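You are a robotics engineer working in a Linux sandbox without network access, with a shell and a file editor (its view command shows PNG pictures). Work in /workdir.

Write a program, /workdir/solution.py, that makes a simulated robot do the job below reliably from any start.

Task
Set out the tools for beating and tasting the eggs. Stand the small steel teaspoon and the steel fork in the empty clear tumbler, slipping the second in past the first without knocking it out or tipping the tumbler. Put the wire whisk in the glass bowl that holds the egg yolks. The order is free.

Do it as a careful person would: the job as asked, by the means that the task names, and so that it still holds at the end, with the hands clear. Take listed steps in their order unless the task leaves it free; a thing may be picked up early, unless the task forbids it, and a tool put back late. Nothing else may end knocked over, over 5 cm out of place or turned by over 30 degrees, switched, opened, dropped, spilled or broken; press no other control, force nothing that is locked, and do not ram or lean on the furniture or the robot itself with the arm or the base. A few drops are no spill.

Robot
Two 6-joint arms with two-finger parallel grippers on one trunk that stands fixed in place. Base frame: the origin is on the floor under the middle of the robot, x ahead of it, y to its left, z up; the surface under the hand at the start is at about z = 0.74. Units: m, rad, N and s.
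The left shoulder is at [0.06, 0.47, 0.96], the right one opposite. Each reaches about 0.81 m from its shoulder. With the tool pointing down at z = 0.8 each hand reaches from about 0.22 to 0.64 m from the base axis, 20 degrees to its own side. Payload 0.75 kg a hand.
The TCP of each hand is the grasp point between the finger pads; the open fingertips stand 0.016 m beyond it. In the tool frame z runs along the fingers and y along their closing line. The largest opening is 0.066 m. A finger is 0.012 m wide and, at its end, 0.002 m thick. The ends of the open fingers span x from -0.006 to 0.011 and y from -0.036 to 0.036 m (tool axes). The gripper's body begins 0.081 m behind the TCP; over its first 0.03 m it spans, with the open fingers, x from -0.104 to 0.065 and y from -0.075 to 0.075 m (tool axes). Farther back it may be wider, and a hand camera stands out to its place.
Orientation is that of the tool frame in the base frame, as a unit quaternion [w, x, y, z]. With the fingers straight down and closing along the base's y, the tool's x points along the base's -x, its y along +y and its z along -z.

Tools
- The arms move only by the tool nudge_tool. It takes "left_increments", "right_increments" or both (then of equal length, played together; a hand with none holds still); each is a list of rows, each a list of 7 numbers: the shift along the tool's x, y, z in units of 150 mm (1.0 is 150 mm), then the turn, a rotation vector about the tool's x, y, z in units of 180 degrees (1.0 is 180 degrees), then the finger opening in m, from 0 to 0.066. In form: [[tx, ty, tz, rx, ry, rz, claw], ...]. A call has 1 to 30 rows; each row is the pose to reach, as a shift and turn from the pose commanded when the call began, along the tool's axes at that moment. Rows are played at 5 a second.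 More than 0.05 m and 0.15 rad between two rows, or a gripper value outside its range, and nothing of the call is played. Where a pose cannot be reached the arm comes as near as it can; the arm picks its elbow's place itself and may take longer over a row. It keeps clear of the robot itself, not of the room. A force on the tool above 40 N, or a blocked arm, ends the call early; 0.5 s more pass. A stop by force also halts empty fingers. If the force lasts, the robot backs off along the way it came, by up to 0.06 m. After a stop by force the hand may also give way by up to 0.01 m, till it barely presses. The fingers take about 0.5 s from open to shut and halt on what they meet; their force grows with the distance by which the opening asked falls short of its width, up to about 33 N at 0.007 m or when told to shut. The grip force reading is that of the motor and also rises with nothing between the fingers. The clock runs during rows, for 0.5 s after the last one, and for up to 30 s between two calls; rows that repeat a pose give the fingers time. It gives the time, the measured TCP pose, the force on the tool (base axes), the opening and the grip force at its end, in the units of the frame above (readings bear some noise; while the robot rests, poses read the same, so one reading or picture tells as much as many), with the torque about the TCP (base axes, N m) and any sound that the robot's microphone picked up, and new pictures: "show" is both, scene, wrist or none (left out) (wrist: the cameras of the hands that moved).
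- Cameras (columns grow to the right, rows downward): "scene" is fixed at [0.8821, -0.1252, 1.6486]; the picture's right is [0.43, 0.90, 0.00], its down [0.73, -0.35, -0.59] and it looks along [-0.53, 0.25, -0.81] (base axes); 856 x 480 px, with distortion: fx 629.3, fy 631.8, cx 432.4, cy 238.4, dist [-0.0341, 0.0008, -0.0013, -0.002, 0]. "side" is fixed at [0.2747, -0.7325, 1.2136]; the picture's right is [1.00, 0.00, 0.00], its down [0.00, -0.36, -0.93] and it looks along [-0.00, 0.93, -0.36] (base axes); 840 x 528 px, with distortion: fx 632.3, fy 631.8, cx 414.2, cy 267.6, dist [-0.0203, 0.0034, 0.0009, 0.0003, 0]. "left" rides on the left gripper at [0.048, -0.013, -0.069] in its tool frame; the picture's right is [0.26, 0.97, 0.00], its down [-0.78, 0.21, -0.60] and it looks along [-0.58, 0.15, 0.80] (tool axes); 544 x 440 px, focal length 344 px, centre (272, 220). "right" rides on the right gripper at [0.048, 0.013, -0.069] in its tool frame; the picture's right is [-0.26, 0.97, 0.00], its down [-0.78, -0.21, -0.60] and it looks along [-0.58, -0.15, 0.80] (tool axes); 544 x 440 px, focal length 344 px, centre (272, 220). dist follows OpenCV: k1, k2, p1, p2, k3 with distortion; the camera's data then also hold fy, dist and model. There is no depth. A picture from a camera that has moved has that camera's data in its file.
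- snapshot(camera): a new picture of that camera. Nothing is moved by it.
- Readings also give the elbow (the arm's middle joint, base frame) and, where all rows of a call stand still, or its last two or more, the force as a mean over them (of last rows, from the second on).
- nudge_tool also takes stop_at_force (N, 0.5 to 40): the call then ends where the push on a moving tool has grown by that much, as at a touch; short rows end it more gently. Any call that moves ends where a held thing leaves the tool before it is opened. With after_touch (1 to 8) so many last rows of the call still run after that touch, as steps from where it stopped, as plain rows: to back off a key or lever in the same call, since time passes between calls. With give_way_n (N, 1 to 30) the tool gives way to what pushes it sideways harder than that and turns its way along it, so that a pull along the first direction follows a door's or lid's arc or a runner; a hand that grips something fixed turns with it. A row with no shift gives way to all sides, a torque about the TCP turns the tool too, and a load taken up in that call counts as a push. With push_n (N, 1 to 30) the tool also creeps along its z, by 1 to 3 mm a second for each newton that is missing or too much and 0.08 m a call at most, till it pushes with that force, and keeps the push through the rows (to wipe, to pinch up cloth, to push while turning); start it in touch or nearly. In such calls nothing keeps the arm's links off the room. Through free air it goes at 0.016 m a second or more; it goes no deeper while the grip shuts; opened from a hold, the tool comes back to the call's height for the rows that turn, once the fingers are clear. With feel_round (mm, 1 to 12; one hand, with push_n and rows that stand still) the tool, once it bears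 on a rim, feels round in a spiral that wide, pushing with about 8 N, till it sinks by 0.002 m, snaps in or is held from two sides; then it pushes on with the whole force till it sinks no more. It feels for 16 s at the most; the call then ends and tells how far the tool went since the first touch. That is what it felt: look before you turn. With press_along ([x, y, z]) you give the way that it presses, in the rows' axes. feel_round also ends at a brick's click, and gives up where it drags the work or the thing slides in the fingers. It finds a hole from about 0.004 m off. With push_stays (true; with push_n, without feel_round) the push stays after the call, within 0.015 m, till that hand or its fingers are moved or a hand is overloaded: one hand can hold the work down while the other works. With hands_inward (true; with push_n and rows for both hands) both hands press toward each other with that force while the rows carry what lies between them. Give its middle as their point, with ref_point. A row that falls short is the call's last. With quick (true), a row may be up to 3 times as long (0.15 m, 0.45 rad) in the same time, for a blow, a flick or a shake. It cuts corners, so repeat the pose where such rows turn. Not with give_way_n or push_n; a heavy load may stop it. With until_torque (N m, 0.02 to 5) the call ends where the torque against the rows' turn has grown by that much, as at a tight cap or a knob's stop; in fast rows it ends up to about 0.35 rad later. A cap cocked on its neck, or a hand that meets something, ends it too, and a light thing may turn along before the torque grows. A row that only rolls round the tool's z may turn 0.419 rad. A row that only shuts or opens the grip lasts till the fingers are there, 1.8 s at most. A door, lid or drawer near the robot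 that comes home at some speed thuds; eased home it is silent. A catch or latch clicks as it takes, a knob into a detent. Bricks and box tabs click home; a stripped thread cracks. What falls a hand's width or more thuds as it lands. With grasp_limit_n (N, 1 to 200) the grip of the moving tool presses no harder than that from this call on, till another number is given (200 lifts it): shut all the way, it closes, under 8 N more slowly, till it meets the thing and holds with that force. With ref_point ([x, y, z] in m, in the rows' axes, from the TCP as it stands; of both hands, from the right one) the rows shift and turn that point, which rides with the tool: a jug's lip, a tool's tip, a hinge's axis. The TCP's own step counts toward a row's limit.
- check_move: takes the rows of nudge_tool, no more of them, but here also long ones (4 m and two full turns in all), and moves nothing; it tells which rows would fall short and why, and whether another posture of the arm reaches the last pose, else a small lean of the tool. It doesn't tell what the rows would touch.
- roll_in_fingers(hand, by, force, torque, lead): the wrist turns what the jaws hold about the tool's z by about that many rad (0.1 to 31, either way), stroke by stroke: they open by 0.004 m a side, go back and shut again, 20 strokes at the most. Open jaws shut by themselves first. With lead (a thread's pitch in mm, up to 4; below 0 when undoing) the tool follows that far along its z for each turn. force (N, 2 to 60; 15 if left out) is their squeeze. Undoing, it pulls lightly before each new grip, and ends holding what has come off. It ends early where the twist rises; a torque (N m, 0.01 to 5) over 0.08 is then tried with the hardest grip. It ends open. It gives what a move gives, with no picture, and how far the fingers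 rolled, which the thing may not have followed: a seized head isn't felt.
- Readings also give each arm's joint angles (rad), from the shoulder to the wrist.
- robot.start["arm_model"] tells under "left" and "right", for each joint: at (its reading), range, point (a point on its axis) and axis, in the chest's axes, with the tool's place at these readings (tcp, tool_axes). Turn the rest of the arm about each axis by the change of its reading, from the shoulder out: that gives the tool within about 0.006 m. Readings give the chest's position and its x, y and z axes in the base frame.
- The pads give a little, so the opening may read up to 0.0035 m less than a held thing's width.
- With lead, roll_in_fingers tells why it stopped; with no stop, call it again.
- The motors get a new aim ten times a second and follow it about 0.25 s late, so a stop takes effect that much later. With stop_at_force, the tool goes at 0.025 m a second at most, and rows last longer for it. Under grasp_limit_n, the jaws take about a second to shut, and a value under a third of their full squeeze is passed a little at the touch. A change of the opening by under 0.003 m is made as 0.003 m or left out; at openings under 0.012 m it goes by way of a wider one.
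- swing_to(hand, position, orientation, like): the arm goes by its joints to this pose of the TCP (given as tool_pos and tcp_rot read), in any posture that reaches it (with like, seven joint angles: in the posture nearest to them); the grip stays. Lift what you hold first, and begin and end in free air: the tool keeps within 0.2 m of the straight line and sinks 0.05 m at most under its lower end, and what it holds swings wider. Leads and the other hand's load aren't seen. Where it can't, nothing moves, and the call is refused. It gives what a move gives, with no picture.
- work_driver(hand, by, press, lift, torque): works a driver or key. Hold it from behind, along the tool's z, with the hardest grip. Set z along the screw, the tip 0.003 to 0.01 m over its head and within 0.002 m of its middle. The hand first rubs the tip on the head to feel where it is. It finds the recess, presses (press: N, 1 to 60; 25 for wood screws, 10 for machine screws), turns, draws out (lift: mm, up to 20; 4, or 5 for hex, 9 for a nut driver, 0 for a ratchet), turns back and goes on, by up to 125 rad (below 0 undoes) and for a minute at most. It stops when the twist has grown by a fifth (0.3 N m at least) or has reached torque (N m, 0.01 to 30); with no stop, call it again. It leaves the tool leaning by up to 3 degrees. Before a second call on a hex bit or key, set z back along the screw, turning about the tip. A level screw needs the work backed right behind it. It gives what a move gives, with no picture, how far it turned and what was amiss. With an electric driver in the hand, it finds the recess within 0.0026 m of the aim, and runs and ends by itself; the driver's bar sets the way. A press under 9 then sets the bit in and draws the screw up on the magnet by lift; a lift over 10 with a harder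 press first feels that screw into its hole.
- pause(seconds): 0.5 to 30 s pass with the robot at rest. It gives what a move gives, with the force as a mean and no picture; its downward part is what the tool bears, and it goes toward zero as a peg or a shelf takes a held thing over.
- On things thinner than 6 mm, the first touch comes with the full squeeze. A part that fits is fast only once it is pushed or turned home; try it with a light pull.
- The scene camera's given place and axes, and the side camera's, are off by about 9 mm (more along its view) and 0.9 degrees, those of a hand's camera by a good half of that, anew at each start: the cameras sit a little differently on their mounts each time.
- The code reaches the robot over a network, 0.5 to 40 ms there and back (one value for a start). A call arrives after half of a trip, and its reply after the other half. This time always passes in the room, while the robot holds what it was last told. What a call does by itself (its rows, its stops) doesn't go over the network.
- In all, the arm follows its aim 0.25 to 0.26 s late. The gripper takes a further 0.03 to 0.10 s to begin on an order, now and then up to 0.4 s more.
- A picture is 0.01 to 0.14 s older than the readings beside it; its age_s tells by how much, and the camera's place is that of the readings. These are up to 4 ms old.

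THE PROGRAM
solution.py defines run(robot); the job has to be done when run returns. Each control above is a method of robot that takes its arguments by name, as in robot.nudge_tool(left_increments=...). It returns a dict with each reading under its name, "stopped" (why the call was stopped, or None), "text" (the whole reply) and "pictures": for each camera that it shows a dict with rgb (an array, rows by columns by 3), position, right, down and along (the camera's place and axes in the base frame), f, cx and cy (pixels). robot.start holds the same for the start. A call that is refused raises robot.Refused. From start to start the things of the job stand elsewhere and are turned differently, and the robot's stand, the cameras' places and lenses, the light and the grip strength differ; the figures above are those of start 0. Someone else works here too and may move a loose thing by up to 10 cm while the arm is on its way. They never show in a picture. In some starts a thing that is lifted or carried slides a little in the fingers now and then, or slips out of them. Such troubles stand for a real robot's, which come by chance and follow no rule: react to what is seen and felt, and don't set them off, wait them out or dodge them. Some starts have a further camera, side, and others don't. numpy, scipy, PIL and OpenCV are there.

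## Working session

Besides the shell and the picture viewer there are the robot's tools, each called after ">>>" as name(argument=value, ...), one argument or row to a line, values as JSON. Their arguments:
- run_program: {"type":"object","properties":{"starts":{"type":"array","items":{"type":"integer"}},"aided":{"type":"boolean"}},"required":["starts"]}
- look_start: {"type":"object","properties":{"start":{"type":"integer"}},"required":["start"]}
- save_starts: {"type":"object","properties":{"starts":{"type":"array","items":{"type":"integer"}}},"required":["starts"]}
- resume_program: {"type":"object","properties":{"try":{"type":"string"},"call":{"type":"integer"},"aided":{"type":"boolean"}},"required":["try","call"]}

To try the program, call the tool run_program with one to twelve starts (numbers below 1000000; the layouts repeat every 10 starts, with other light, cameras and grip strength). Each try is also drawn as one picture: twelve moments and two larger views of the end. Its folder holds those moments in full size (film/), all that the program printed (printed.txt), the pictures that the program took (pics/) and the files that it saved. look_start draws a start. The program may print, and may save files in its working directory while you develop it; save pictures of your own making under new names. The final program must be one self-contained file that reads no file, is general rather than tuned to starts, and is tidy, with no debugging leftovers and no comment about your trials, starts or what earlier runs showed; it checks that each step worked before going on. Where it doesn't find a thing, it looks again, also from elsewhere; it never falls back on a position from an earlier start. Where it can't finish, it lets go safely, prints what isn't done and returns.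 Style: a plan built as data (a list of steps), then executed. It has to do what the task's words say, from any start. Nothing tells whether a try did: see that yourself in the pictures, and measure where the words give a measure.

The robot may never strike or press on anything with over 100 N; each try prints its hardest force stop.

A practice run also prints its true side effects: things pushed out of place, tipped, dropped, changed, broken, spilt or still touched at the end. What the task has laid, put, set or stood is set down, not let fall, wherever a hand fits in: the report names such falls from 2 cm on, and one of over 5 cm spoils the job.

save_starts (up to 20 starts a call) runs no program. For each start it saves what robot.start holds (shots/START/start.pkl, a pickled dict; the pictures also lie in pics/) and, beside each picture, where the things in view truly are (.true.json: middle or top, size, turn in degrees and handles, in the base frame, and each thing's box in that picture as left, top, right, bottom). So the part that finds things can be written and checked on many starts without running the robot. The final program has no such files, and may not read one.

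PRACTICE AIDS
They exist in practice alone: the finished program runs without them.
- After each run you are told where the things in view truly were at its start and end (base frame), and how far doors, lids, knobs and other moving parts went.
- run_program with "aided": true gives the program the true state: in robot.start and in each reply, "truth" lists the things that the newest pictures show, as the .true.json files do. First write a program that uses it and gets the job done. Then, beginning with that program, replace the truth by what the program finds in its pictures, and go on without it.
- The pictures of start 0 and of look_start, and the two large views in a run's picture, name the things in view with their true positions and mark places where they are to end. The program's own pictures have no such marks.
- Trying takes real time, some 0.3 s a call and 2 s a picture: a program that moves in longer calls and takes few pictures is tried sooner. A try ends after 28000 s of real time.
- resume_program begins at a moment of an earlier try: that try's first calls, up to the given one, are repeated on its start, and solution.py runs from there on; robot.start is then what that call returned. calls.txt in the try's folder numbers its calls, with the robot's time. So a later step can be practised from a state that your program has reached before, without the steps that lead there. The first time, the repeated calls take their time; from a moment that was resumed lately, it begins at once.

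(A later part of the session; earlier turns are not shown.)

```bash
cd /workdir; cat src/50_job*; cat src/90_debug*
```

```text
# ---------------------------------------------------------------- doing it

PARKING = np.array([0.30, 0.52, 1.08])
# Places that cover the table between them, in the order in which they are looked at.
LOOKOUTS = [lying(np.array([x, y, TABLE, np.pi / 2])) for x, y in [
    (0.36, -0.04), (0.35, -0.26), (0.36, 0.12), (0.30, -0.42), (0.46, -0.16),
    (0.29, -0.10), (0.46, -0.38), (0.50, 0.26), (0.32, 0.30), (0.54, 0.04)]]
# The match that leaves no doubt; a little less will do in a look aimed at the thing.
SURE = {TEASPOON: 0.88, FORK: 0.88, WHISK: 0.8, TUMBLER: 0.8, BOWL: 0.7}
SEEN_LEANING = {TEASPOON: 0.58, FORK: 0.66, WHISK: 0.6}


class Job:
    def __init__(self, robot):
        self.robot = robot
        self.arms = [Arm(robot, name) for name in ("right", "left")]
        self.table = Table(self.arms)
        self.load = self.bowl_before = None
        self.sought, self.missing = set(UTENSILS + VESSELS), set()

    def done(self, thing):
        return thing in self.table.placed and thing not in self.sought | self.missing

    def loose(self):
        return [thing for thing in UTENSILS if not self.done(thing)]

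    # -------- getting about

    def travel(self, arm, goal):
        arm.play(self.table.route(arm, goal, self.load))

    def parked(self, arm):
        return apart(arm.aim.p, PARKING * [1, arm.side, 1]) < 0.05

    def park(self, arm):
        if not self.parked(arm):
            self.travel(arm, Pose(PARKING * [1, arm.side, 1], fingers_down(0.0)))

    def take_turn(self, arm, goal):
        """Move the other arm out of the way, then this one to the goal with its hand open."""
        for other in self.arms:
            if other is not arm:
                self.park(other)
        arm.claw = OPEN
        self.travel(arm, goal)

    # -------- finding things

    def from_afar(self, vessels):
        """Those of the vessels that the fixed camera shows clearly, with the rough places of their rims."""
        view, rims = View(self.robot.snapshot(camera="scene")["pictures"]["scene"]), {}
        self.table.note_bare_parts(view)
        for vessel in vessels:
            rim, score = find_vessel(view, vessel, WORKTOP)
            if score >= SURE[vessel]:
                rims[vessel] = view.at_height(rim, TABLE + vessel.height)
        return rims

    def look_into(self, view, vessel, rim):
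        """Strike off the utensils that the picture shows in the vessel."""
        table = self.table
        for thing in table.inside(vessel):
            score, pose = find_leaning(view, thing, vessel, rim, bearing(table.poses[thing].R[:, 0]))
            if score >= SEEN_LEANING[thing]:
                table.poses[thing] = pose + (table.rims[vessel] - rim)
                self.sought.discard(thing)
                self.missing.discard(thing)
                view.hide(thing, pose, 0.003)

    def lying_in(self, view, area):
        for thing in filter(self.done, UTENSILS):
            view.hide(thing, self.table.poses[thing], 0.025)
        return identify(view, self.loose(), area) if self.loose() else {}

    def study(self, view):
        """What a hand's picture shows, as {thing: (score, pose)}."""
        self.table.note_bare_parts(view)
        found = {}
        for vessel in VESSELS:
            if self.sought & {vessel, *self.table.inside(vessel)}:
                rim, score = find_vessel(view, vessel, WORKTOP)
                if score > 0.55:
                    found[vessel] = score, Pose(view.at_height(rim, TABLE + vessel.height), LOOKOUTS[0].R)
                    self.look_into(view, vessel, rim)
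        return found | self.lying_in(view, WORKTOP)

    def look_at(self, target):
        """Study the place with the hand that gets at it best."""
        options = [(*self.table.vantage(arm, target), arm) for arm in self.arms]
        merit, vantage, arm = max(options, key=lambda option: option[0] - 0.2 * self.parked(option[2]))
        if merit < 0:
            return {}
        self.take_turn(arm, vantage)
        return self.study(arm.look())

    def survey(self):
        """Look where the things sought were last, then all over; a doubtful find gets a look of its own."""
        table = self.table
        table.rims |= self.from_afar(self.sought & set(VESSELS))
        last = table.poses | {vessel: Pose(rim, LOOKOUTS[0].R) for vessel, rim in table.rims.items()}
        queue = [*last.items(), *((None, lookout) for lookout in LOOKOUTS)]
        doubtful = []
        while queue and self.sought:
            wanted, target = queue.pop(0)
            if wanted and wanted not in self.sought:
                continue
            for thing, (score, pose) in self.look_at(target).items():
                aimed_at = thing is wanted and apart(pose.p, target.p) < 0.05
                if score >= SURE[thing] - 0.13 * aimed_at:
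                    table.note(thing, pose)
                    self.sought.discard(thing)
                    self.missing.discard(thing)
                elif not any(thing is other and apart(pose.p, place) < 0.03 for other, place in doubtful):
                    doubtful.append((thing, pose.p))
                    queue.insert(0, (thing, pose))
        self.missing |= self.sought
        self.sought = set()

    # -------- steps

    def follow(self, arm, thing, pose):
        score, pose = refit(arm.look(), thing, pose)
        if score < 0.6:
            raise Trouble(f"the {thing.name} is no longer there")
        return pose

    def check_load(self):
        if not self.load.holds():
            raise Trouble(f"the {self.load.thing.name} is not in the {self.load.arm.name} hand")

    def let_go(self):
        self.check_load()
        self.load.arm.set_fingers(self.load.opening)
        self.load = None

    def pick(self, grip):
        """Take the utensil off the table, looking at it again at each height."""
        arm, thing, table = grip.arm, grip.thing, self.table
        self.take_turn(arm, grip.above(table.poses[thing], *APPROACH[0]))
        found = self.lying_in(arm.look(), around(table.poses[thing].p, 0.17))
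        if thing not in found:
            raise Trouble(f"the {thing.name} is no longer there")
        pose = found[thing][1]
        table.note(thing, pose)
        if table.grip_merit(grip, table.poses[thing]) < 0.05:
            raise Trouble(f"the {thing.name} does not lie as expected")
        if apart(arm.aim.p, grip.above(pose, *APPROACH[0]).p) > 0.03:
            self.travel(arm, grip.above(table.poses[thing], *APPROACH[0]))
        for stage in APPROACH[1:]:
            arm.steer(grip.above(pose, *stage))
            pose = self.follow(arm, thing, pose)
            arm.claw = grip.opening
        goal = grip.above(pose, *APPROACH[-1])
        for _ in range(3):
            if apart(arm.pose.p, goal.p) > 0.003:
                arm.steer(goal + UP * (arm.pose.p[2] - goal.p[2]))
        arm.touch_down(TABLE + grip.tool().p[2])
        pose = self.follow(arm, thing, pose)
        if abs((pose.inverse() @ arm.pose).place(UP[None] * FINGERTIP)[0, 1]) > 0.009:
            raise Trouble(f"the {thing.name} is not between the fingers")
        self.load = grip.held_at(pose)
        arm.set_fingers(0.0)
        self.check_load()
        arm.lift(0.07)
        self.check_load()

    def set_down(self, pose):
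        grip, arm = self.load, self.load.arm
        tool = pose @ grip.tool()
        self.travel(arm, arm.raised(tool, 0.06))
        self.check_load()
        self.table.note(grip.thing, pose)
        arm.steer(tool + UP * 0.018)
        arm.touch_down(tool.p[2])
        self.let_go()
        arm.lift(0.08)

    def sight(self, grip, vessel, entry):
        """See the vessel with the empty hand from where it will work, so that the arm's errors cancel."""
        arm, table = grip.arm, self.table
        goal = backed_off(arm, (entry.rest + table.rims[vessel]) @ grip.shut().tool(), vessel)
        self.take_turn(arm, arm.raised(goal, 0.04))
        arm.steer(goal)
        view = arm.look()
        rim, score = find_vessel(view, vessel, around(table.rims[vessel], 0.06))
        if score < 0.55 or (vessel is BOWL and not shows_yolks(view, rim)):
            raise Trouble(f"the {vessel.name} is no longer there")
        expected = table.entry_merit(grip, vessel, entry)
        table.rims[vessel] = rim
        self.look_into(view, vessel, rim)
        if table.entry_merit(grip, vessel, entry) < min(expected - 0.3, 0.2):
            raise Trouble(f"the way into the {vessel.name} is not as expected")
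        if vessel is BOWL:
            self.bowl_before = self.from_afar([BOWL]).get(BOWL)

    def tool_at(self, vessel, entry, depth):
        return (entry.at(depth) + self.table.rims[vessel]) @ self.load.tool()

    def check_vessel(self, vessel, views, least):
        """The vessel's rim, made sure of again while the hand holds something over it."""
        rim = self.table.rims[vessel]
        if vessel is TUMBLER:
            rim, score = rim_past_fingers(views, rim)
            moved = score < least
        else:
            now = self.from_afar([BOWL]).get(BOWL)
            moved = now is not None and self.bowl_before is not None and apart(now, self.bowl_before) > 0.025
        if moved:
            raise Trouble(f"the {vessel.name} is no longer there")
        return rim

    def bring(self, vessel, entry):
        """Carry the utensil over the vessel's mouth and line it up as it now sits in the fingers."""
        arm, thing, table = self.load.arm, self.load.thing, self.table
        table.placed[thing], table.poses[thing] = vessel, entry.rest + table.rims[vessel]
        self.travel(arm, arm.raised(self.tool_at(vessel, entry, 0), 0.045))
        views = [arm.look()]
        arm.steer(self.tool_at(vessel, entry, 0))
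        views.append(arm.look())
        self.check_load()
        table.rims[vessel] = self.check_vessel(vessel, views, 0.65)
        if vessel is TUMBLER:
            self.load = self.load.held_at(find_held(views, thing, arm.pose @ self.load.tool().inverse()))
        if table.entry_merit(self.load, vessel, entry) < -0.5:
            raise Trouble(f"the {thing.name} sits badly in the fingers")
        for _ in range(2):
            if apart(arm.pose.p, self.tool_at(vessel, entry, 0).p) > 0.004:
                arm.steer(self.tool_at(vessel, entry, 0))

    def lower(self, vessel, entry):
        """Ease the utensil down to the vessel's floor; if that fails, draw it straight out again."""
        arm, thing = self.load.arm, self.load.thing
        try:
            views = [arm.look()]
            for depth in (0.2, 0.4, 0.6, 0.8, 1, 1):
                arm.steer(self.tool_at(vessel, entry, depth), 0.008)
                self.check_load()
                if arm.lag() > 0.016:
                    break
            arm.stop_pressing()
            if arm.pose.p[2] > self.tool_at(vessel, entry, 1).p[2] + 0.02:
                raise Trouble(f"something holds the {thing.name} up")
            self.check_vessel(vessel, views + [arm.look()], 0.4)
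        except Trouble:
            arm.line(arm.aim + UP * (self.tool_at(vessel, entry, 0).p[2] + 0.03 - arm.aim.p[2]), 0.012)
            raise

    def release(self, vessel):
        """Let go, back off and see that the vessel holds all that it should."""
        arm, table = self.load.arm, self.table
        self.let_go()
        self.sought |= set(table.inside(vessel))
        arm.steer(backed_off(arm, arm.pose, vessel))
        arm.set_fingers(OPEN)
        view = arm.look()
        rim, score = find_vessel(view, vessel, around(table.rims[vessel], 0.04))
        if score > 0.55:
            self.look_into(view, vessel, rim)
        if self.sought:
            raise Trouble(f"it is not clear what the {vessel.name} holds")

    # -------- planning and mending

    def plan(self, thing, vessel):
        """The steps that bring the utensil into the vessel, by way of a handier spot if need be."""
        table = self.table
        if self.missing & {thing, vessel}:
            raise Trouble(f"the {thing.name} or the {vessel.name} is nowhere to be seen")
        steps = []
        merit, grip, entry = table.direct(thing, vessel, table.poses[thing])
        if merit < 0.45:
            better, carrying, spot = table.stopover(thing, vessel, table.carrying_grips(thing))
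            if better > merit:
                steps = [(self.pick, carrying), (self.set_down, spot)]
                merit, grip, entry = table.direct(thing, vessel, spot)
                merit = min(merit, better)
        if merit < 0.1:
            raise Trouble(f"no hand gets at the {thing.name}")
        return steps + [(self.sight, grip, vessel, entry), (self.pick, grip), (self.bring, vessel, entry),
                        (self.lower, vessel, entry), (self.release, vessel)]

    def free_hands(self):
        """Lift both hands off the table, and lay down what one of them still holds."""
        if self.load and not self.load.holds():
            self.load.arm.set_fingers(self.load.opening)
            self.load = None
        for arm in self.arms:
            if arm.pose.p[2] < TABLE + 0.06:
                arm.lift(0.09)
            if arm.adrift:
                arm.fix_aim()
        if self.load:
            thing = self.load.thing
            self.table.rims |= self.from_afar(self.sought & set(VESSELS))
            self.set_down(self.table.stopover(thing, dict(GOALS)[thing], [(1.0, self.load)])[2])

    def attempt(self, thing, vessel):
        self.free_hands()
        self.sought |= self.missing & {thing, vessel}
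        if self.sought:
            self.survey()
        if not self.done(thing):
            for step, *arguments in self.plan(thing, vessel):
                step(*arguments)

    def finish(self):
        for _ in range(3):
            with suppress(Trouble, self.robot.Refused):
                self.free_hands()
                for arm in self.arms:
                    self.park(arm)
                return


GOALS = [(TEASPOON, TUMBLER), (FORK, TUMBLER), (WHISK, BOWL)]
ATTEMPTS = 8


def run(robot):
    job, failures = Job(robot), Counter()
    while todo := [goal for goal in GOALS if not job.done(goal[0]) and failures[goal] < ATTEMPTS]:
        goal = min(todo, key=lambda goal: failures[goal] // 3)
        job.table.whim = min(0.1 * failures[goal], 0.4)
        try:
            job.attempt(*goal)
        except (Trouble, robot.Refused) as trouble:
            print(f"{goal[0].name}: {trouble}")
            failures[goal] += 1
            job.sought |= set(goal)
    job.finish()
    for thing, vessel in GOALS:
        if not job.done(thing):
            print(f"Not done: the {thing.name} was not seen in the {vessel.name}.")

# ======== DEV ONLY ========
import pickle, time, traceback
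np.set_printoptions(precision=3, suppress=True, linewidth=200)
DBG = dict(n=0, t=0.0, truth={}, shots=[], stack=[], job=None, calls=[], log=[])


def _f(x):
    if isinstance(x, Pose):
        if x.p.ndim > 1: return "poses"
        return f"<{x.p} yaw{np.degrees(bearing(x.R[:, 0])):.0f} sl{np.degrees(np.arcsin(x.R[2, 0])):.0f}>"
    if isinstance(x, (Utensil, Vessel, Arm)): return x.name
    if isinstance(x, Grip): return f"G({x.arm.name} {x.thing.name} s={x.along:.3f} a={np.degrees(x.pitch):.0f} r={np.degrees(x.roll):.0f} k={np.degrees(x.skew):.0f})"
    if isinstance(x, Entry): return f"E(az{np.degrees(bearing(x.rest.R[:, 0])):.0f})"
    if isinstance(x, View): return "V"
    if isinstance(x, set): return '{' + ','.join(_f(v) for v in x) + '}'
    if isinstance(x, dict): return "{" + ", ".join(f"{_f(k)}:{_f(v)}" for k, v in x.items()) + "}"
    if isinstance(x, (list, tuple)): return "(" + ", ".join(_f(v) for v in x[:4]) + ")"
    if isinstance(x, (float, np.floating)): return f"{x:.3f}"
    if isinstance(x, np.ndarray): return str(x.ravel()[:6])
    return str(x)[:60]


def _say(s):
    DBG['log'].append(f"[{DBG['n']} {DBG['t']:.0f}s] " + " " * len(DBG['stack']) + s)


_print = print
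def print(*a):
    _say("PRINT " + " ".join(map(str, a))); _print(f"[{DBG['n']}]", " ".join(map(str, a))[:130])


def _trace(owner, name, enter=False):
    fn = owner[name] if isinstance(owner, dict) else getattr(owner, name, None)
    if fn is None: return
    def wrapper(*a, **k):
        args = ", ".join(_f(v) for v in a if not isinstance(v, (Job, Table, View)))
        if enter:
            _say(f"{name}({args})"); DBG['stack'].append(name)
        t0 = time.process_time()
        try:
            r = fn(*a, **k)
        finally:
            if enter: DBG['stack'].pop()
        if not enter: _say(f"{name}({args[:70]}) -> {_f(r)} [{time.process_time() - t0:.1f}s]")
        elif r is not None: _say(f"{name} -> {_f(r)}")
        return r
    if isinstance(owner, dict): owner[name] = wrapper
    else: setattr(owner, name, wrapper)


class _Robot:
    def __init__(s, robot):
        s._r = robot; s.start = robot.start; s.Refused = robot.Refused; s._note(robot.start, None)
    def _note(s, r, what):
        DBG['t'] = r.get('time', DBG['t'])
        t = r.get('truth')
        if isinstance(t, dict): t = t.get('things', t)
        for x in t or []:
            if 'centre' in x and x['name'] in ('teaspoon', 'fork', 'whisk', 'tumbler', 'glass bowl'):
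                old = DBG['truth'].get(x['name'])
                if old is None or np.linalg.norm(np.subtract(old['centre'], x['centre'])) > 0.0025 or abs(old.get('tilt', 0) - x.get('tilt', 0)) > 2:
                    _say(f"   TRUE {x['name']} {x['centre']} yaw {x.get('yaw')} tilt {x.get('tilt')}")
                    DBG['truth'][x['name']] = x
        DBG['calls'].append(dict(n=DBG['n'], stack=list(DBG['stack']), **{k: v for k, v in r.items() if k not in ('pictures', 'truth', 'text', 'arm_model')}))
        if any(w in r.get('text', '') for w in ('sound', 'heard', 'thud', 'microphone')):
            _say("   SOUND " + " | ".join(l for l in r['text'].splitlines() if any(w in l for w in ('sound', 'heard', 'thud', 'microphone')))[:200])
        job = DBG['job']
        for cam, pic in (r.get('pictures') or {}).items():
            arm = {a.name: a for a in job.arms}.get(cam) if job else None
            load = job.load if job else None
            DBG['shots'].append(dict(n=DBG['n'], cam=cam, pic={k: v for k, v in pic.items() if k != 'rgb'}, stack=list(DBG['stack']),
                p=r.get(f'{cam}_tool_pos'), q=r.get(f'{cam}_tcp_rot'), w=r.get(f'{cam}_grip_width'), mount=arm.mount if arm else None,
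                load=load and (load.arm.name, load.thing.name, load.along, load.pitch), truth=dict(DBG['truth']),
                rims=job and {k.name: v for k, v in job.table.rims.items()}, poses=job and {k.name: (v.p, v.R) for k, v in job.table.poses.items()}))
    def __getattr__(s, name):
        fn = getattr(s._r, name)
        def call(**k):
            r = fn(**k); DBG['n'] += 1; s._note(r, name)
            if r.get('stopped'): _say(f"   STOPPED {r['stopped']}")
            if 'out of reach' in r.get('text', ''): _say('   SHORT ' + [l for l in r['text'].splitlines() if 'out of reach' in l][0][:200])
            return r
        return call


def _arm_trace(name):
    fn = getattr(Arm, name)
    def wrapper(self, *a, **k):
        r = fn(self, *a, **k)
        extra = f" err {(self.pose.p - a[0].p) * 1000} {np.degrees(self.pose.angle_to(a[0])):.1f}deg" if name == 'steer' else f" {_f(a)}"
        _say(f"{self.name}.{name} p={self.pose.p} lag={((self.pose.p - self.aim.p) * 1000).round()} w={self.opening} F={DBG['calls'][-1].get(self.name + '_ft_force')}{extra}")
        return r
    setattr(Arm, name, wrapper)


for _n in ('steer', 'touch_down', 'set_fingers', 'fix_aim'): _arm_trace(_n)
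for _n in ('identify', 'refit', 'find_vessel', 'shows_yolks', 'rim_past_fingers', 'find_leaning'):
    if _n in globals(): _trace(globals(), _n)
_trace(View, 'mount_error'); _trace(Grip, 'held_at')
for _n in ('direct', 'stopover'): _trace(Table, _n)
for _n in ('survey', 'look_at', 'pick', 'set_down', 'sight', 'bring', 'lower', 'release', 'attempt', 'travel'): _trace(Job, _n, True)
_init = Job.__init__
def _job_init(self, robot):
    _init(self, robot); DBG['job'] = self
Job.__init__ = _job_init
_run = run
def run(robot):
    try:
        _run(_Robot(robot))
    except Exception:
        _print(traceback.format_exc()[-900:])
    finally:
        pickle.dump(dict(shots=DBG['shots'], calls=DBG['calls']), open('data.pkl', 'wb'))
        open('trace.txt', 'w').write("\n".join(DBG['log']) + "\n")
        _print(f"END calls={DBG['n']} t={DBG['t']:.0f} cpu={time.process_time():.0f}")
```

>>> run_program(
  starts=[2,5,3],
  aided=true,
)

```text
start 2: the program ran to its end; ended at 362 s after 245 calls; force stops 0; side effects: none; picture: runs/017_start2/film.png
truly, at the start (base frame, m): teaspoon middle [0.3, -0.101, 0.747], turned 103.0 degrees; tumbler top [0.342, 0.064, 0.752], turned -62.0 degrees; fork middle [0.356, -0.217, 0.751], turned 90.0 degrees; whisk middle [0.29, -0.331, 0.767], turned -86.0 degrees; glass bowl middle [0.583, 0.271, 0.783], turned 0.0 degrees; tumbler middle [0.342, 0.064, 0.786], turned -62.0 degrees; burnt crumb middle [0.256, 0.27, 0.743], turned 95.0 degrees; piece of mozzarella middle [0.573, -0.041, 0.754], turned 114.0 degrees; clean paper towel middle [0.378, 0.255, 0.74], its own corners [[0.264, 0.14, 0.74], [0.492, 0.14, 0.74], [0.492, 0.37, 0.74], [0.264, 0.37, 0.74]], 100% lying open; piece of mozzarella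 middle [0.62, -0.091, 0.754], turned 71.0 degrees; basil leaf middle [0.604, -0.059, 0.752], turned 140.0 degrees; stained paper towel middle [0.358, 0.288, 0.741], its own corners [[0.233, 0.173, 0.74], [0.483, 0.175, 0.741], [0.482, 0.403, 0.74], [0.23, 0.401, 0.74]], 100% lying open; plain pizza base middle [0.64, -0.33, 0.75], turned 80.0 degrees; pizza pan middle [0.64, -0.33, 0.747], turned 0.0 degrees; piece of mozzarella middle [0.634, -0.023, 0.754], turned 160.0 degrees; piece of mozzarella middle [0.594, 0.025, 0.754], turned 167.0 degrees
truly, at the end (base frame, m): teaspoon middle [0.339, 0.093, 0.816], turned -131.0 degrees; tumbler top [0.342, 0.064, 0.752], turned -62.0 degrees; fork middle [0.329, 0.092, 0.83], turned -66.0 degrees; whisk middle [0.527, 0.273, 0.824], turned -1.0 degrees; glass bowl middle [0.583, 0.271, 0.783], turned 0.0 degrees; cast-iron skillet middle [0.36, 0.62, 0.783], turned 73.0 degrees; bacon rasher middle [0.318, 0.55, 0.765]; bacon rasher middle [0.33, 0.507, 0.764]; bacon rasher middle [0.347, 0.586, 0.765]; bacon rasher middle [0.4, 0.525, 0.765]; round wooden board middle [0.345, 0.558, 0.748], turned 20.0 degrees; cling film middle [0.537, 0.461, 0.817], turned -7.0 degrees; bacon rasher middle [0.361, 0.625, 0.764]; basting brush middle [0.639, 0.493, 0.837], turned -11.0 degrees; sauce tub middle [0.571, 0.457, 0.785], turned -7.0 degrees; stained paper towel middle [0.358, 0.288, 0.741], its own corners [[0.233, 0.173, 0.74], [0.483, 0.175, 0.741], [0.482, 0.403, 0.74], [0.23, 0.401, 0.74]], 100% lying open
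[74] teaspoon: the tumbler is no longer there
[95] teaspoon: the way into the tumbler is not as expected
solution.py:19: RuntimeWarning: invalid value encountered in divide
  return v / np.linalg.norm(v, axis=-1, keepdims=True)
solution.py:234: RuntimeWarning: invalid value encountered in cast
  return np.int32(np.round(np.concatenate([middle + out, (middle - out)[:, ::-1]], 1)))
END calls=245 t=362 cpu=45

start 5: the program ran to its end; ended at 412 s after 266 calls; force stops 0; side effects: none; picture: runs/017_start5/film.png
truly, at the start (base frame, m): teaspoon middle [0.419, -0.021, 0.747], turned 111.0 degrees; tumbler top [0.319, 0.069, 0.752], turned 171.0 degrees; fork middle [0.353, -0.142, 0.751], turned -171.0 degrees; whisk middle [0.36, -0.22, 0.767], turned 0.0 degrees; glass bowl middle [0.583, 0.271, 0.783], turned 0.0 degrees; tumbler middle [0.319, 0.069, 0.786], turned 171.0 degrees; clean paper towel middle [0.378, 0.255, 0.74], its own corners [[0.264, 0.14, 0.74], [0.492, 0.14, 0.74], [0.492, 0.37, 0.74], [0.264, 0.37, 0.74]], 100% lying open; burnt crumb middle [0.256, 0.27, 0.743], turned 95.0 degrees; stained paper towel middle [0.358, 0.288, 0.741], its own corners [[0.233, 0.173, 0.74], [0.483, 0.175, 0.741], [0.482, 0.403, 0.74], [0.23, 0.401, 0.74]], 100% lying open; piece of mozzarella middle [0.594, 0.025, 0.754], turned 167.0 degrees; egg yolk middle [0.557, 0.26, 0.749]; piece of mozzarella middle [0.573, -0.041, 0.754], turned 114.0 degrees; egg yolk middle [0.599, 0.272, 0.749]; basil leaf middle [0.604, -0.059, 0.752], turned 140.0 degrees; piece of mozzarella middle [0.634, -0.023, 0.754], turned 160.0 degrees; piece of mozzarella middle [0.659, 0.041, 0.754], turned 3.0 degrees
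truly, at the end (base frame, m): teaspoon middle [0.31, 0.092, 0.815], turned -141.0 degrees; tumbler top [0.31, 0.064, 0.752], turned 178.0 degrees; fork middle [0.297, 0.092, 0.831], turned -67.0 degrees; whisk middle [0.535, 0.278, 0.826], turned -4.0 degrees; glass bowl middle [0.587, 0.273, 0.783], turned -3.0 degrees; cast-iron skillet middle [0.36, 0.62, 0.783], turned 73.0 degrees; bacon rasher middle [0.33, 0.507, 0.764]; bacon rasher middle [0.318, 0.55, 0.765]; bacon rasher middle [0.347, 0.586, 0.765]; bacon rasher middle [0.4, 0.525, 0.765]; cling film middle [0.537, 0.461, 0.817], turned -7.0 degrees; round wooden board middle [0.345, 0.558, 0.748], turned 20.0 degrees; bacon rasher middle [0.361, 0.625, 0.764]; basting brush middle [0.639, 0.493, 0.837], turned -11.0 degrees; sauce tub middle [0.571, 0.457, 0.785], turned -7.0 degrees; stained paper towel middle [0.358, 0.288, 0.741], its own corners [[0.233, 0.173, 0.74], [0.483, 0.175, 0.741], [0.482, 0.403, 0.74], [0.23, 0.401, 0.74]], 100% lying open
[52] teaspoon: the tumbler is no longer there
[139] fork: the fork is not in the right hand
[192] fork: it is not clear what the tumbler holds
solution.py:19: RuntimeWarning: invalid value encountered in divide
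  return v / np.linalg.norm(v, axis=-1, keepdims=True)
solution.py:234: RuntimeWarning: invalid value encountered in cast
  return np.int32(np.round(np.concatenate([middle + out, (middle - out)[:, ::-1]], 1)))
END calls=266 t=412 cpu=61

start 3: the program ran to its end; ended at 433 s after 256 calls; force stops 0; side effects: none; picture: runs/017_start3/film.png
truly, at the start (base frame, m): teaspoon middle [0.32, -0.009, 0.747], turned -2.0 degrees; tumbler top [0.287, 0.132, 0.752], turned 169.0 degrees; fork middle [0.352, -0.078, 0.751], turned -15.0 degrees; whisk middle [0.345, -0.273, 0.767], turned 30.0 degrees; glass bowl middle [0.583, 0.321, 0.783], turned 0.0 degrees; tumbler middle [0.287, 0.132, 0.786], turned 169.0 degrees; clean paper towel middle [0.378, 0.305, 0.74], its own corners [[0.264, 0.19, 0.74], [0.492, 0.19, 0.74], [0.492, 0.42, 0.74], [0.264, 0.42, 0.74]], 100% lying open; burnt crumb middle [0.256, 0.32, 0.743], turned 95.0 degrees; stained paper towel middle [0.358, 0.338, 0.741], its own corners [[0.233, 0.223, 0.74], [0.483, 0.225, 0.741], [0.482, 0.453, 0.74], [0.23, 0.451, 0.74]], 100% lying open; piece of mozzarella middle [0.573, 0.009, 0.754], turned 114.0 degrees; basil leaf middle [0.604, -0.009, 0.752], turned 140.0 degrees; piece of mozzarella middle [0.62, -0.041, 0.754], turned 71.0 degrees; piece of mozzarella middle [0.594, 0.075, 0.754], turned 167.0 degrees; egg yolk middle [0.557, 0.31, 0.749]; piece of mozzarella middle [0.634, 0.027, 0.754], turned 160.0 degrees; margherita pizza middle [0.64, 0.025, 0.75], turned 40.0 degrees
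truly, at the end (base frame, m): teaspoon middle [0.27, 0.146, 0.811], turned -86.0 degrees; tumbler top [0.287, 0.132, 0.752], turned 169.0 degrees; fork middle [0.273, 0.122, 0.84], turned 26.0 degrees; whisk middle [0.532, 0.321, 0.827], turned 0.0 degrees; glass bowl middle [0.583, 0.321, 0.783], turned 0.0 degrees; bacon rasher middle [0.33, 0.557, 0.764]; bacon rasher middle [0.318, 0.6, 0.765]; cast-iron skillet middle [0.36, 0.67, 0.783], turned 73.0 degrees; bacon rasher middle [0.4, 0.575, 0.765]; cling film middle [0.537, 0.511, 0.817], turned -7.0 degrees; bacon rasher middle [0.347, 0.636, 0.765]; round wooden board middle [0.345, 0.608, 0.748], turned 20.0 degrees; bacon rasher middle [0.361, 0.675, 0.764]; basting brush middle [0.639, 0.543, 0.837], turned -11.0 degrees; stained paper towel middle [0.358, 0.338, 0.741], its own corners [[0.233, 0.223, 0.74], [0.483, 0.225, 0.741], [0.482, 0.453, 0.74], [0.23, 0.451, 0.74]], 100% lying open; burnt crumb middle [0.256, 0.32, 0.743], turned 95.0 degrees
truly, parts that move: dial turns from 0 (shut) to 355 (open) degrees: 0 at the start, 0 to 0 on the way, 0 at the end
[66] fork: the way into the tumbler is not as expected
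[81] fork: the tumbler is no longer there
[124] fork: the tumbler is no longer there
solution.py:19: RuntimeWarning: invalid value encountered in divide
  return v / np.linalg.norm(v, axis=-1, keepdims=True)
solution.py:234: RuntimeWarning: invalid value encountered in cast
  return np.int32(np.round(np.concatenate([middle + out, (middle - out)[:, ::-1]], 1)))
[252] fork: it is not clear what the tumbler holds
END calls=256 t=433 cpu=78
```

```bash
cd /workdir; cat dev/tr.sh; cat dev/rl.py; dev/tr.sh 017_start2 55 100 | cut -c1-220
```

```text
#!/bin/sh
# tr.sh run lo hi [grep -v pattern]
awk -v lo=$2 -v hi=$3 '{n=substr($1,2)+0; if(n>=lo&&n<=hi) print}' /workdir/runs/$1*/trace.txt | grep -v -E "${4:-mount_error}" | sed -e 's/ \+/ /g' -e 's/\[ /[/g' -e 's/ \]/]/g' -e 's/\[0.18 -0.6 0.75 0.5\]/ALL/' | cut -c1-200
import sys,time,pickle,types,glob,os;sys.path.insert(0,'/workdir/dev')
exec(''.join(open('/workdir/src/'+f).read() for f in('10_base.py','20_vision.py','30_arm.py','40_plan.py')))
np.set_printoptions(precision=3,suppress=True,linewidth=170)
TH={t.name:t for t in(TEASPOON,FORK,WHISK)}
def rundir(r): return glob.glob(f'/workdir/runs/{r}*')[0]
def shots(r):
    d=rundir(r);S=pickle.load(open(d+'/data.pkl','rb'))['shots']
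    for cam in('left','right','scene','side'):
        F=sorted(glob.glob(f'{d}/pics/*_{cam}.png'),key=lambda f:int(os.path.basename(f).split('_')[0]));C=[s for s in S if s['cam']==cam]
        if len(F)!=len(C): print('mismatch',d,cam,len(F),len(C))
        for s,f in zip(C,F): s['file']=f;s['run']=os.path.basename(d)
        M=[s['mount'] for s in C if s['mount'] is not None]
        for s in C:
            if s['mount'] is None: s['mount']=M[-1] if M else np.zeros(3)
    return S
def shot(r,n,cam=None): return next(s for s in shots(r) if s['n']==n and (cam is None or s['cam']==cam))
def view(s):
    pic=dict(s['pic'],rgb=cv2.imread(s['file'])[...,::-1].copy())
    if s['p'] is None: v=View(pic)
    else: v=View(pic,Pose(np.array(s['p']),Rotation.from_quat(np.roll(s['q'],-1)).as_matrix()),s['w'],s['mount'])
    v.bgr=pic['rgb'][...,::-1].copy();return v
def draw(v,thing,pose,col=(0,255,0),im=None):
    im=v.bgr if im is None else im
    m,st,h=sections(v,thing,Pose(pose.p[None],pose.R[None]))
    for k in(-1,1):
        for u in (m+k*h[...,None]*st)[0,:SECTIONS]: cv2.circle(im,tuple(np.round(u).astype(int)),1,col,-1)
    return im
def ring(v,rim,r,col=(255,0,255)):
    for u in v.project(rim+CIRCLE*r): cv2.circle(v.bgr,tuple(np.round(u).astype(int)),1,col,-1)
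def tile(out,ims,cols=4,sc=0.7,labels=None):
    ims=[cv2.resize(i,None,fx=sc,fy=sc,interpolation=cv2.INTER_AREA if sc<1 else cv2.INTER_CUBIC) for i in ims]
    h=max(i.shape[0] for i in ims);w=max(i.shape[1] for i in ims);W=np.zeros((-(-len(ims)//cols)*h,cols*w,3),np.uint8)
    for k,i in enumerate(ims):
        if labels: cv2.putText(i,str(labels[k]),(3,12),0,0.42,(0,255,255),1)
        W[k//cols*h:k//cols*h+i.shape[0],k%cols*w:k%cols*w+i.shape[1]]=i
    cv2.imwrite(f'/workdir/pics/{out}.png',W)
def true_lying(s,name):
    t=s['truth'][name];return lying(np.r_[t['centre'][:2],TABLE,rad(t['yaw'])])
[57 91s] right.touch_down p=[0.448 -0.11 0.759] lag=[-3. -4. 4.] w=0.032 F=[-8.1, -6.6, 8.7] (0.757)
[58 92s] refit(teaspoon, <[0.434 -0.067 0.736] yaw105 sl-1>) -> (0.895, <[0.434 -0.065 0.737] yaw105 sl1>) [0.0s]
[58 92s] held_at(G(right teaspoon s=0.113 a=12 r=0 k=0), <[0.434 -0.065 0.737] yaw105) -> G(right teaspoon s=0.114 a=9 r=0 k=0) [0.0s]
[59 93s] TRUE teaspoon [0.44, -0.074, 0.748] yaw 105.0 tilt 6
[59 93s] right.set_fingers p=[0.449 -0.11 0.758] lag=[-2. -4. 4.] w=0.0075 F=[-7.2, -6.6, 7.4] (0.000)
[60 95s] TRUE teaspoon [0.433, -0.077, 0.791] yaw 105.0 tilt 9
[60 95s] bring(tumbler, E(az-150))
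[60 95s] travel(right, <[0.349 0.082 1.019] yaw30 sl64>)
[61 100s] TRUE teaspoon [0.351, 0.072, 0.944] yaw -142.0 tilt 73
[63 102s] TRUE teaspoon [0.352, 0.074, 0.935] yaw -148.0 tilt 75
[63 102s] right.steer p=[0.349 0.081 0.986] lag=[2. -2. -10.] w=0.0075 F=[3.4, 12.2, -0.3] err [0.158 -0.861 12.555] 1.1deg
[64 103s] rim_past_fingers((V, V), [0.334 0.074 0.836]) -> ([0.337 0.073 0.836], 0.821) [0.1s]
[64 103s] held_at(G(right teaspoon s=0.114 a=9 r=0 k=0), <[0.353 0.084 0.94] yaw-154 sl) -> G(right teaspoon s=0.110 a=11 r=0 k=0) [0.0s]
[64 103s] lower(tumbler, E(az-150))
[66 105s] TRUE teaspoon [0.349, 0.073, 0.913] yaw -148.0 tilt 74
[66 105s] right.steer p=[0.346 0.081 0.964] lag=[-1. -1. 5.] w=0.0075 F=[-0.9, 2.1, 4.5] err [-3.246 0.902 15.329] 1.8deg
[67 107s] TRUE teaspoon [0.353, 0.07, 0.876] yaw -146.0 tilt 73
[67 107s] right.steer p=[0.35 0.08 0.927] lag=[-1. -1. 4.] w=0.0075 F=[-1.1, 2.0, 4.4] err [0.754 0.002 -0.371] 0.3deg
[68 108s] TRUE teaspoon [0.353, 0.069, 0.856] yaw -145.0 tilt 73
[68 108s] right.steer p=[0.35 0.08 0.907] lag=[0. -1. 5.] w=0.0075 F=[0.8, 3.6, 4.3] err [0.754 -0.498 1.129] 0.1deg
[69 109s] TRUE teaspoon [0.353, 0.068, 0.832] yaw -145.0 tilt 73
[69 109s] right.steer p=[0.35 0.079 0.883] lag=[1. -2. 3.] w=0.0075 F=[-1.0, -3.8, 4.7] err [0.354 -0.998 -2.371] 0.6deg
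[70 110s] TRUE teaspoon [0.352, 0.069, 0.817] yaw -146.0 tilt 70
[70 110s] right.steer p=[0.35 0.082 0.867] lag=[1. -0. 6.] w=0.0077 F=[-4.2, -6.9, 5.7] err [0.254 2.002 2.929] 0.3deg
[71 111s] right.steer p=[0.35 0.082 0.865] lag=[1. 1. 7.] w=0.0075 F=[1.1, 3.6, 5.9] err [0.154 1.902 1.429] 0.6deg
[72 112s] TRUE teaspoon [0.35, 0.067, 0.816] yaw -146.0 tilt 68
[73 112s] rim_past_fingers((V, V), [0.337 0.073 0.836]) -> ([0.348 0.085 0.837], 0.353) [0.1s]
[74 115s] TRUE teaspoon [0.346, 0.067, 0.924] yaw -143.0 tilt 66
[74 115s] PRINT teaspoon: the tumbler is no longer there
[74 115s] attempt(teaspoon, tumbler)
[75 115s] find_vessel(tumbler, ALL) -> ([0.355 0.062 0.814], 0.958) [0.3s]
[75 115s] stopover(teaspoon, tumbler, ((1.000, G(right teaspoon s=0.110 a=11 r=0 k=0)))) -> (0.997, G(right teaspoon s=0.110 a=11 r=0 k=0), <[0.43 -0.125 0.74] yaw105 sl0>) [2.6s]
[75 115s] set_down(<[0.43 -0.125 0.74] yaw105 sl0>)
[75 115s] travel(right, <[0.441 -0.167 0.817] yaw-75 sl-11>)
[76 124s] TRUE teaspoon [0.43, -0.132, 0.816] yaw 105.0 tilt 8
[77 126s] TRUE teaspoon [0.431, -0.132, 0.769] yaw 105.0 tilt 8
[77 126s] right.steer p=[0.44 -0.168 0.774] lag=[-3. -4. 4.] w=0.0075 F=[-5.4, -3.7, 5.9] err [-1.035 -1.745 -0.368] 0.7deg
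[78 126s] TRUE teaspoon [0.431, -0.132, 0.766] yaw 105.0 tilt 8
[79 127s] TRUE teaspoon [0.431, -0.132, 0.762] yaw 104.0 tilt 8
[82 129s] TRUE teaspoon [0.432, -0.131, 0.758] yaw 104.0 tilt 8
[84 131s] TRUE teaspoon [0.432, -0.131, 0.753] yaw 104.0 tilt 8
[87 133s] right.touch_down p=[0.442 -0.167 0.758] lag=[-2. -3. 4.] w=0.0075 F=[-9.1, -7.3, 3.3] (0.757)
[88 135s] TRUE teaspoon [0.432, -0.129, 0.747] yaw 104.0 tilt 5
[88 135s] right.set_fingers p=[0.44 -0.166 0.758] lag=[-3. -2. 4.] w=0.0315 F=[0.7, 0.5, 3.0] (0.033)
[89 136s] survey()
[90 136s] find_vessel(tumbler, ALL) -> ([0.356 0.062 0.814], 0.917) [0.3s]
[90 136s] look_at(<[0.43 -0.125 0.74] yaw105 sl0>)
[90 136s] travel(right, <[0.474 -0.29 0.986] yaw-75 sl-0>)
[92 140s] find_vessel(tumbler, ALL) -> ([0.348 0.061 0.826], 0.854) [0.1s]
[92 140s] identify((teaspoon, fork, whisk), ALL) -> {teaspoon:(0.933, <[0.439 -0.135 0.741] yaw104 sl0>), fork:(0.823, <[0.362 -0.218 0.741] yaw89 sl0>)} [1.7s]
[92 140s] look_at -> {tumbler:(0.854, <[0.352 0.051 0.832] yaw90 sl0>), teaspoon:(0.933, <[0.439 -0.135 0.741] yaw104 sl0>), fork:(0.823, <[0.362 -0.218 0.741] yaw89 sl0>)}
[92 140s] direct(teaspoon, tumbler, <[0.439 -0.135 0.74] yaw104 sl0>) -> (0.997, G(right teaspoon s=0.113 a=12 r=0 k=0), E(az180)) [0.1s]
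[92 140s] sight(G(right teaspoon s=0.113 a=12 r=0 k=0), tumbler, E(az180))
[92 140s] travel(right, <[0.315 0.051 0.962] yaw-0 sl61>)
[94 146s] right.steer p=[0.314 0.054 0.926] lag=[2. -3. 6.] w=0.0655 F=[0.7, 4.4, 5.1] err [-0.805 2.644 3.884] 0.6deg
[95 147s] find_vessel(tumbler, [0.292 -0.009 0.412 0.111]) -> ([0.337 0.074 0.838], 1.000) [0.0s]
[95 147s] PRINT teaspoon: the way into the tumbler is not as expected
[95 147s] attempt(teaspoon, tumbler)
[95 147s] survey()
[96 147s] find_vessel(tumbler, ALL) -> ([0.356 0.062 0.814], 0.958) [0.4s]
[96 147s] look_at(<[0.439 -0.135 0.74] yaw104 sl0>)
[96 147s] travel(right, <[0.469 -0.257 1.012] yaw-76 sl10>)
[98 152s] find_vessel(tumbler, ALL) -> ([0.35 0.065 0.828], 1.000) [0.1s]
[98 152s] identify((teaspoon, fork, whisk), ALL) -> {teaspoon:(0.922, <[0.442 -0.134 0.748] yaw104 sl0>), fork:(0.822, <[0.364 -0.216 0.738] yaw88 sl0>)} [2.6s]
[98 152s] look_at -> {tumbler:(1.000, <[0.352 0.059 0.832] yaw90 sl0>), teaspoon:(0.922, <[0.442 -0.134 0.748] yaw104 sl0>), fork:(0.822, <[0.364 -0.216 0.738] yaw88 sl0>)}
[98 152s] direct(teaspoon, tumbler, <[0.442 -0.134 0.74] yaw104 sl0>) -> (0.997, G(right teaspoon s=0.113 a=12 r=0 k=0), E(az-140)) [0.1s]
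[98 152s] sight(G(right teaspoon s=0.113 a=12 r=0 k=0), tumbler, E(az-140))
[98 152s] travel(right, <[0.324 0.036 0.962] yaw40 sl61>)
[100 160s] right.steer p=[0.323 0.036 0.944] lag=[1. -1. 6.] w=0.0655 F=[2.4, 2.9, 3.9] err [-1.583 0.088 22.384] 2.0deg
```

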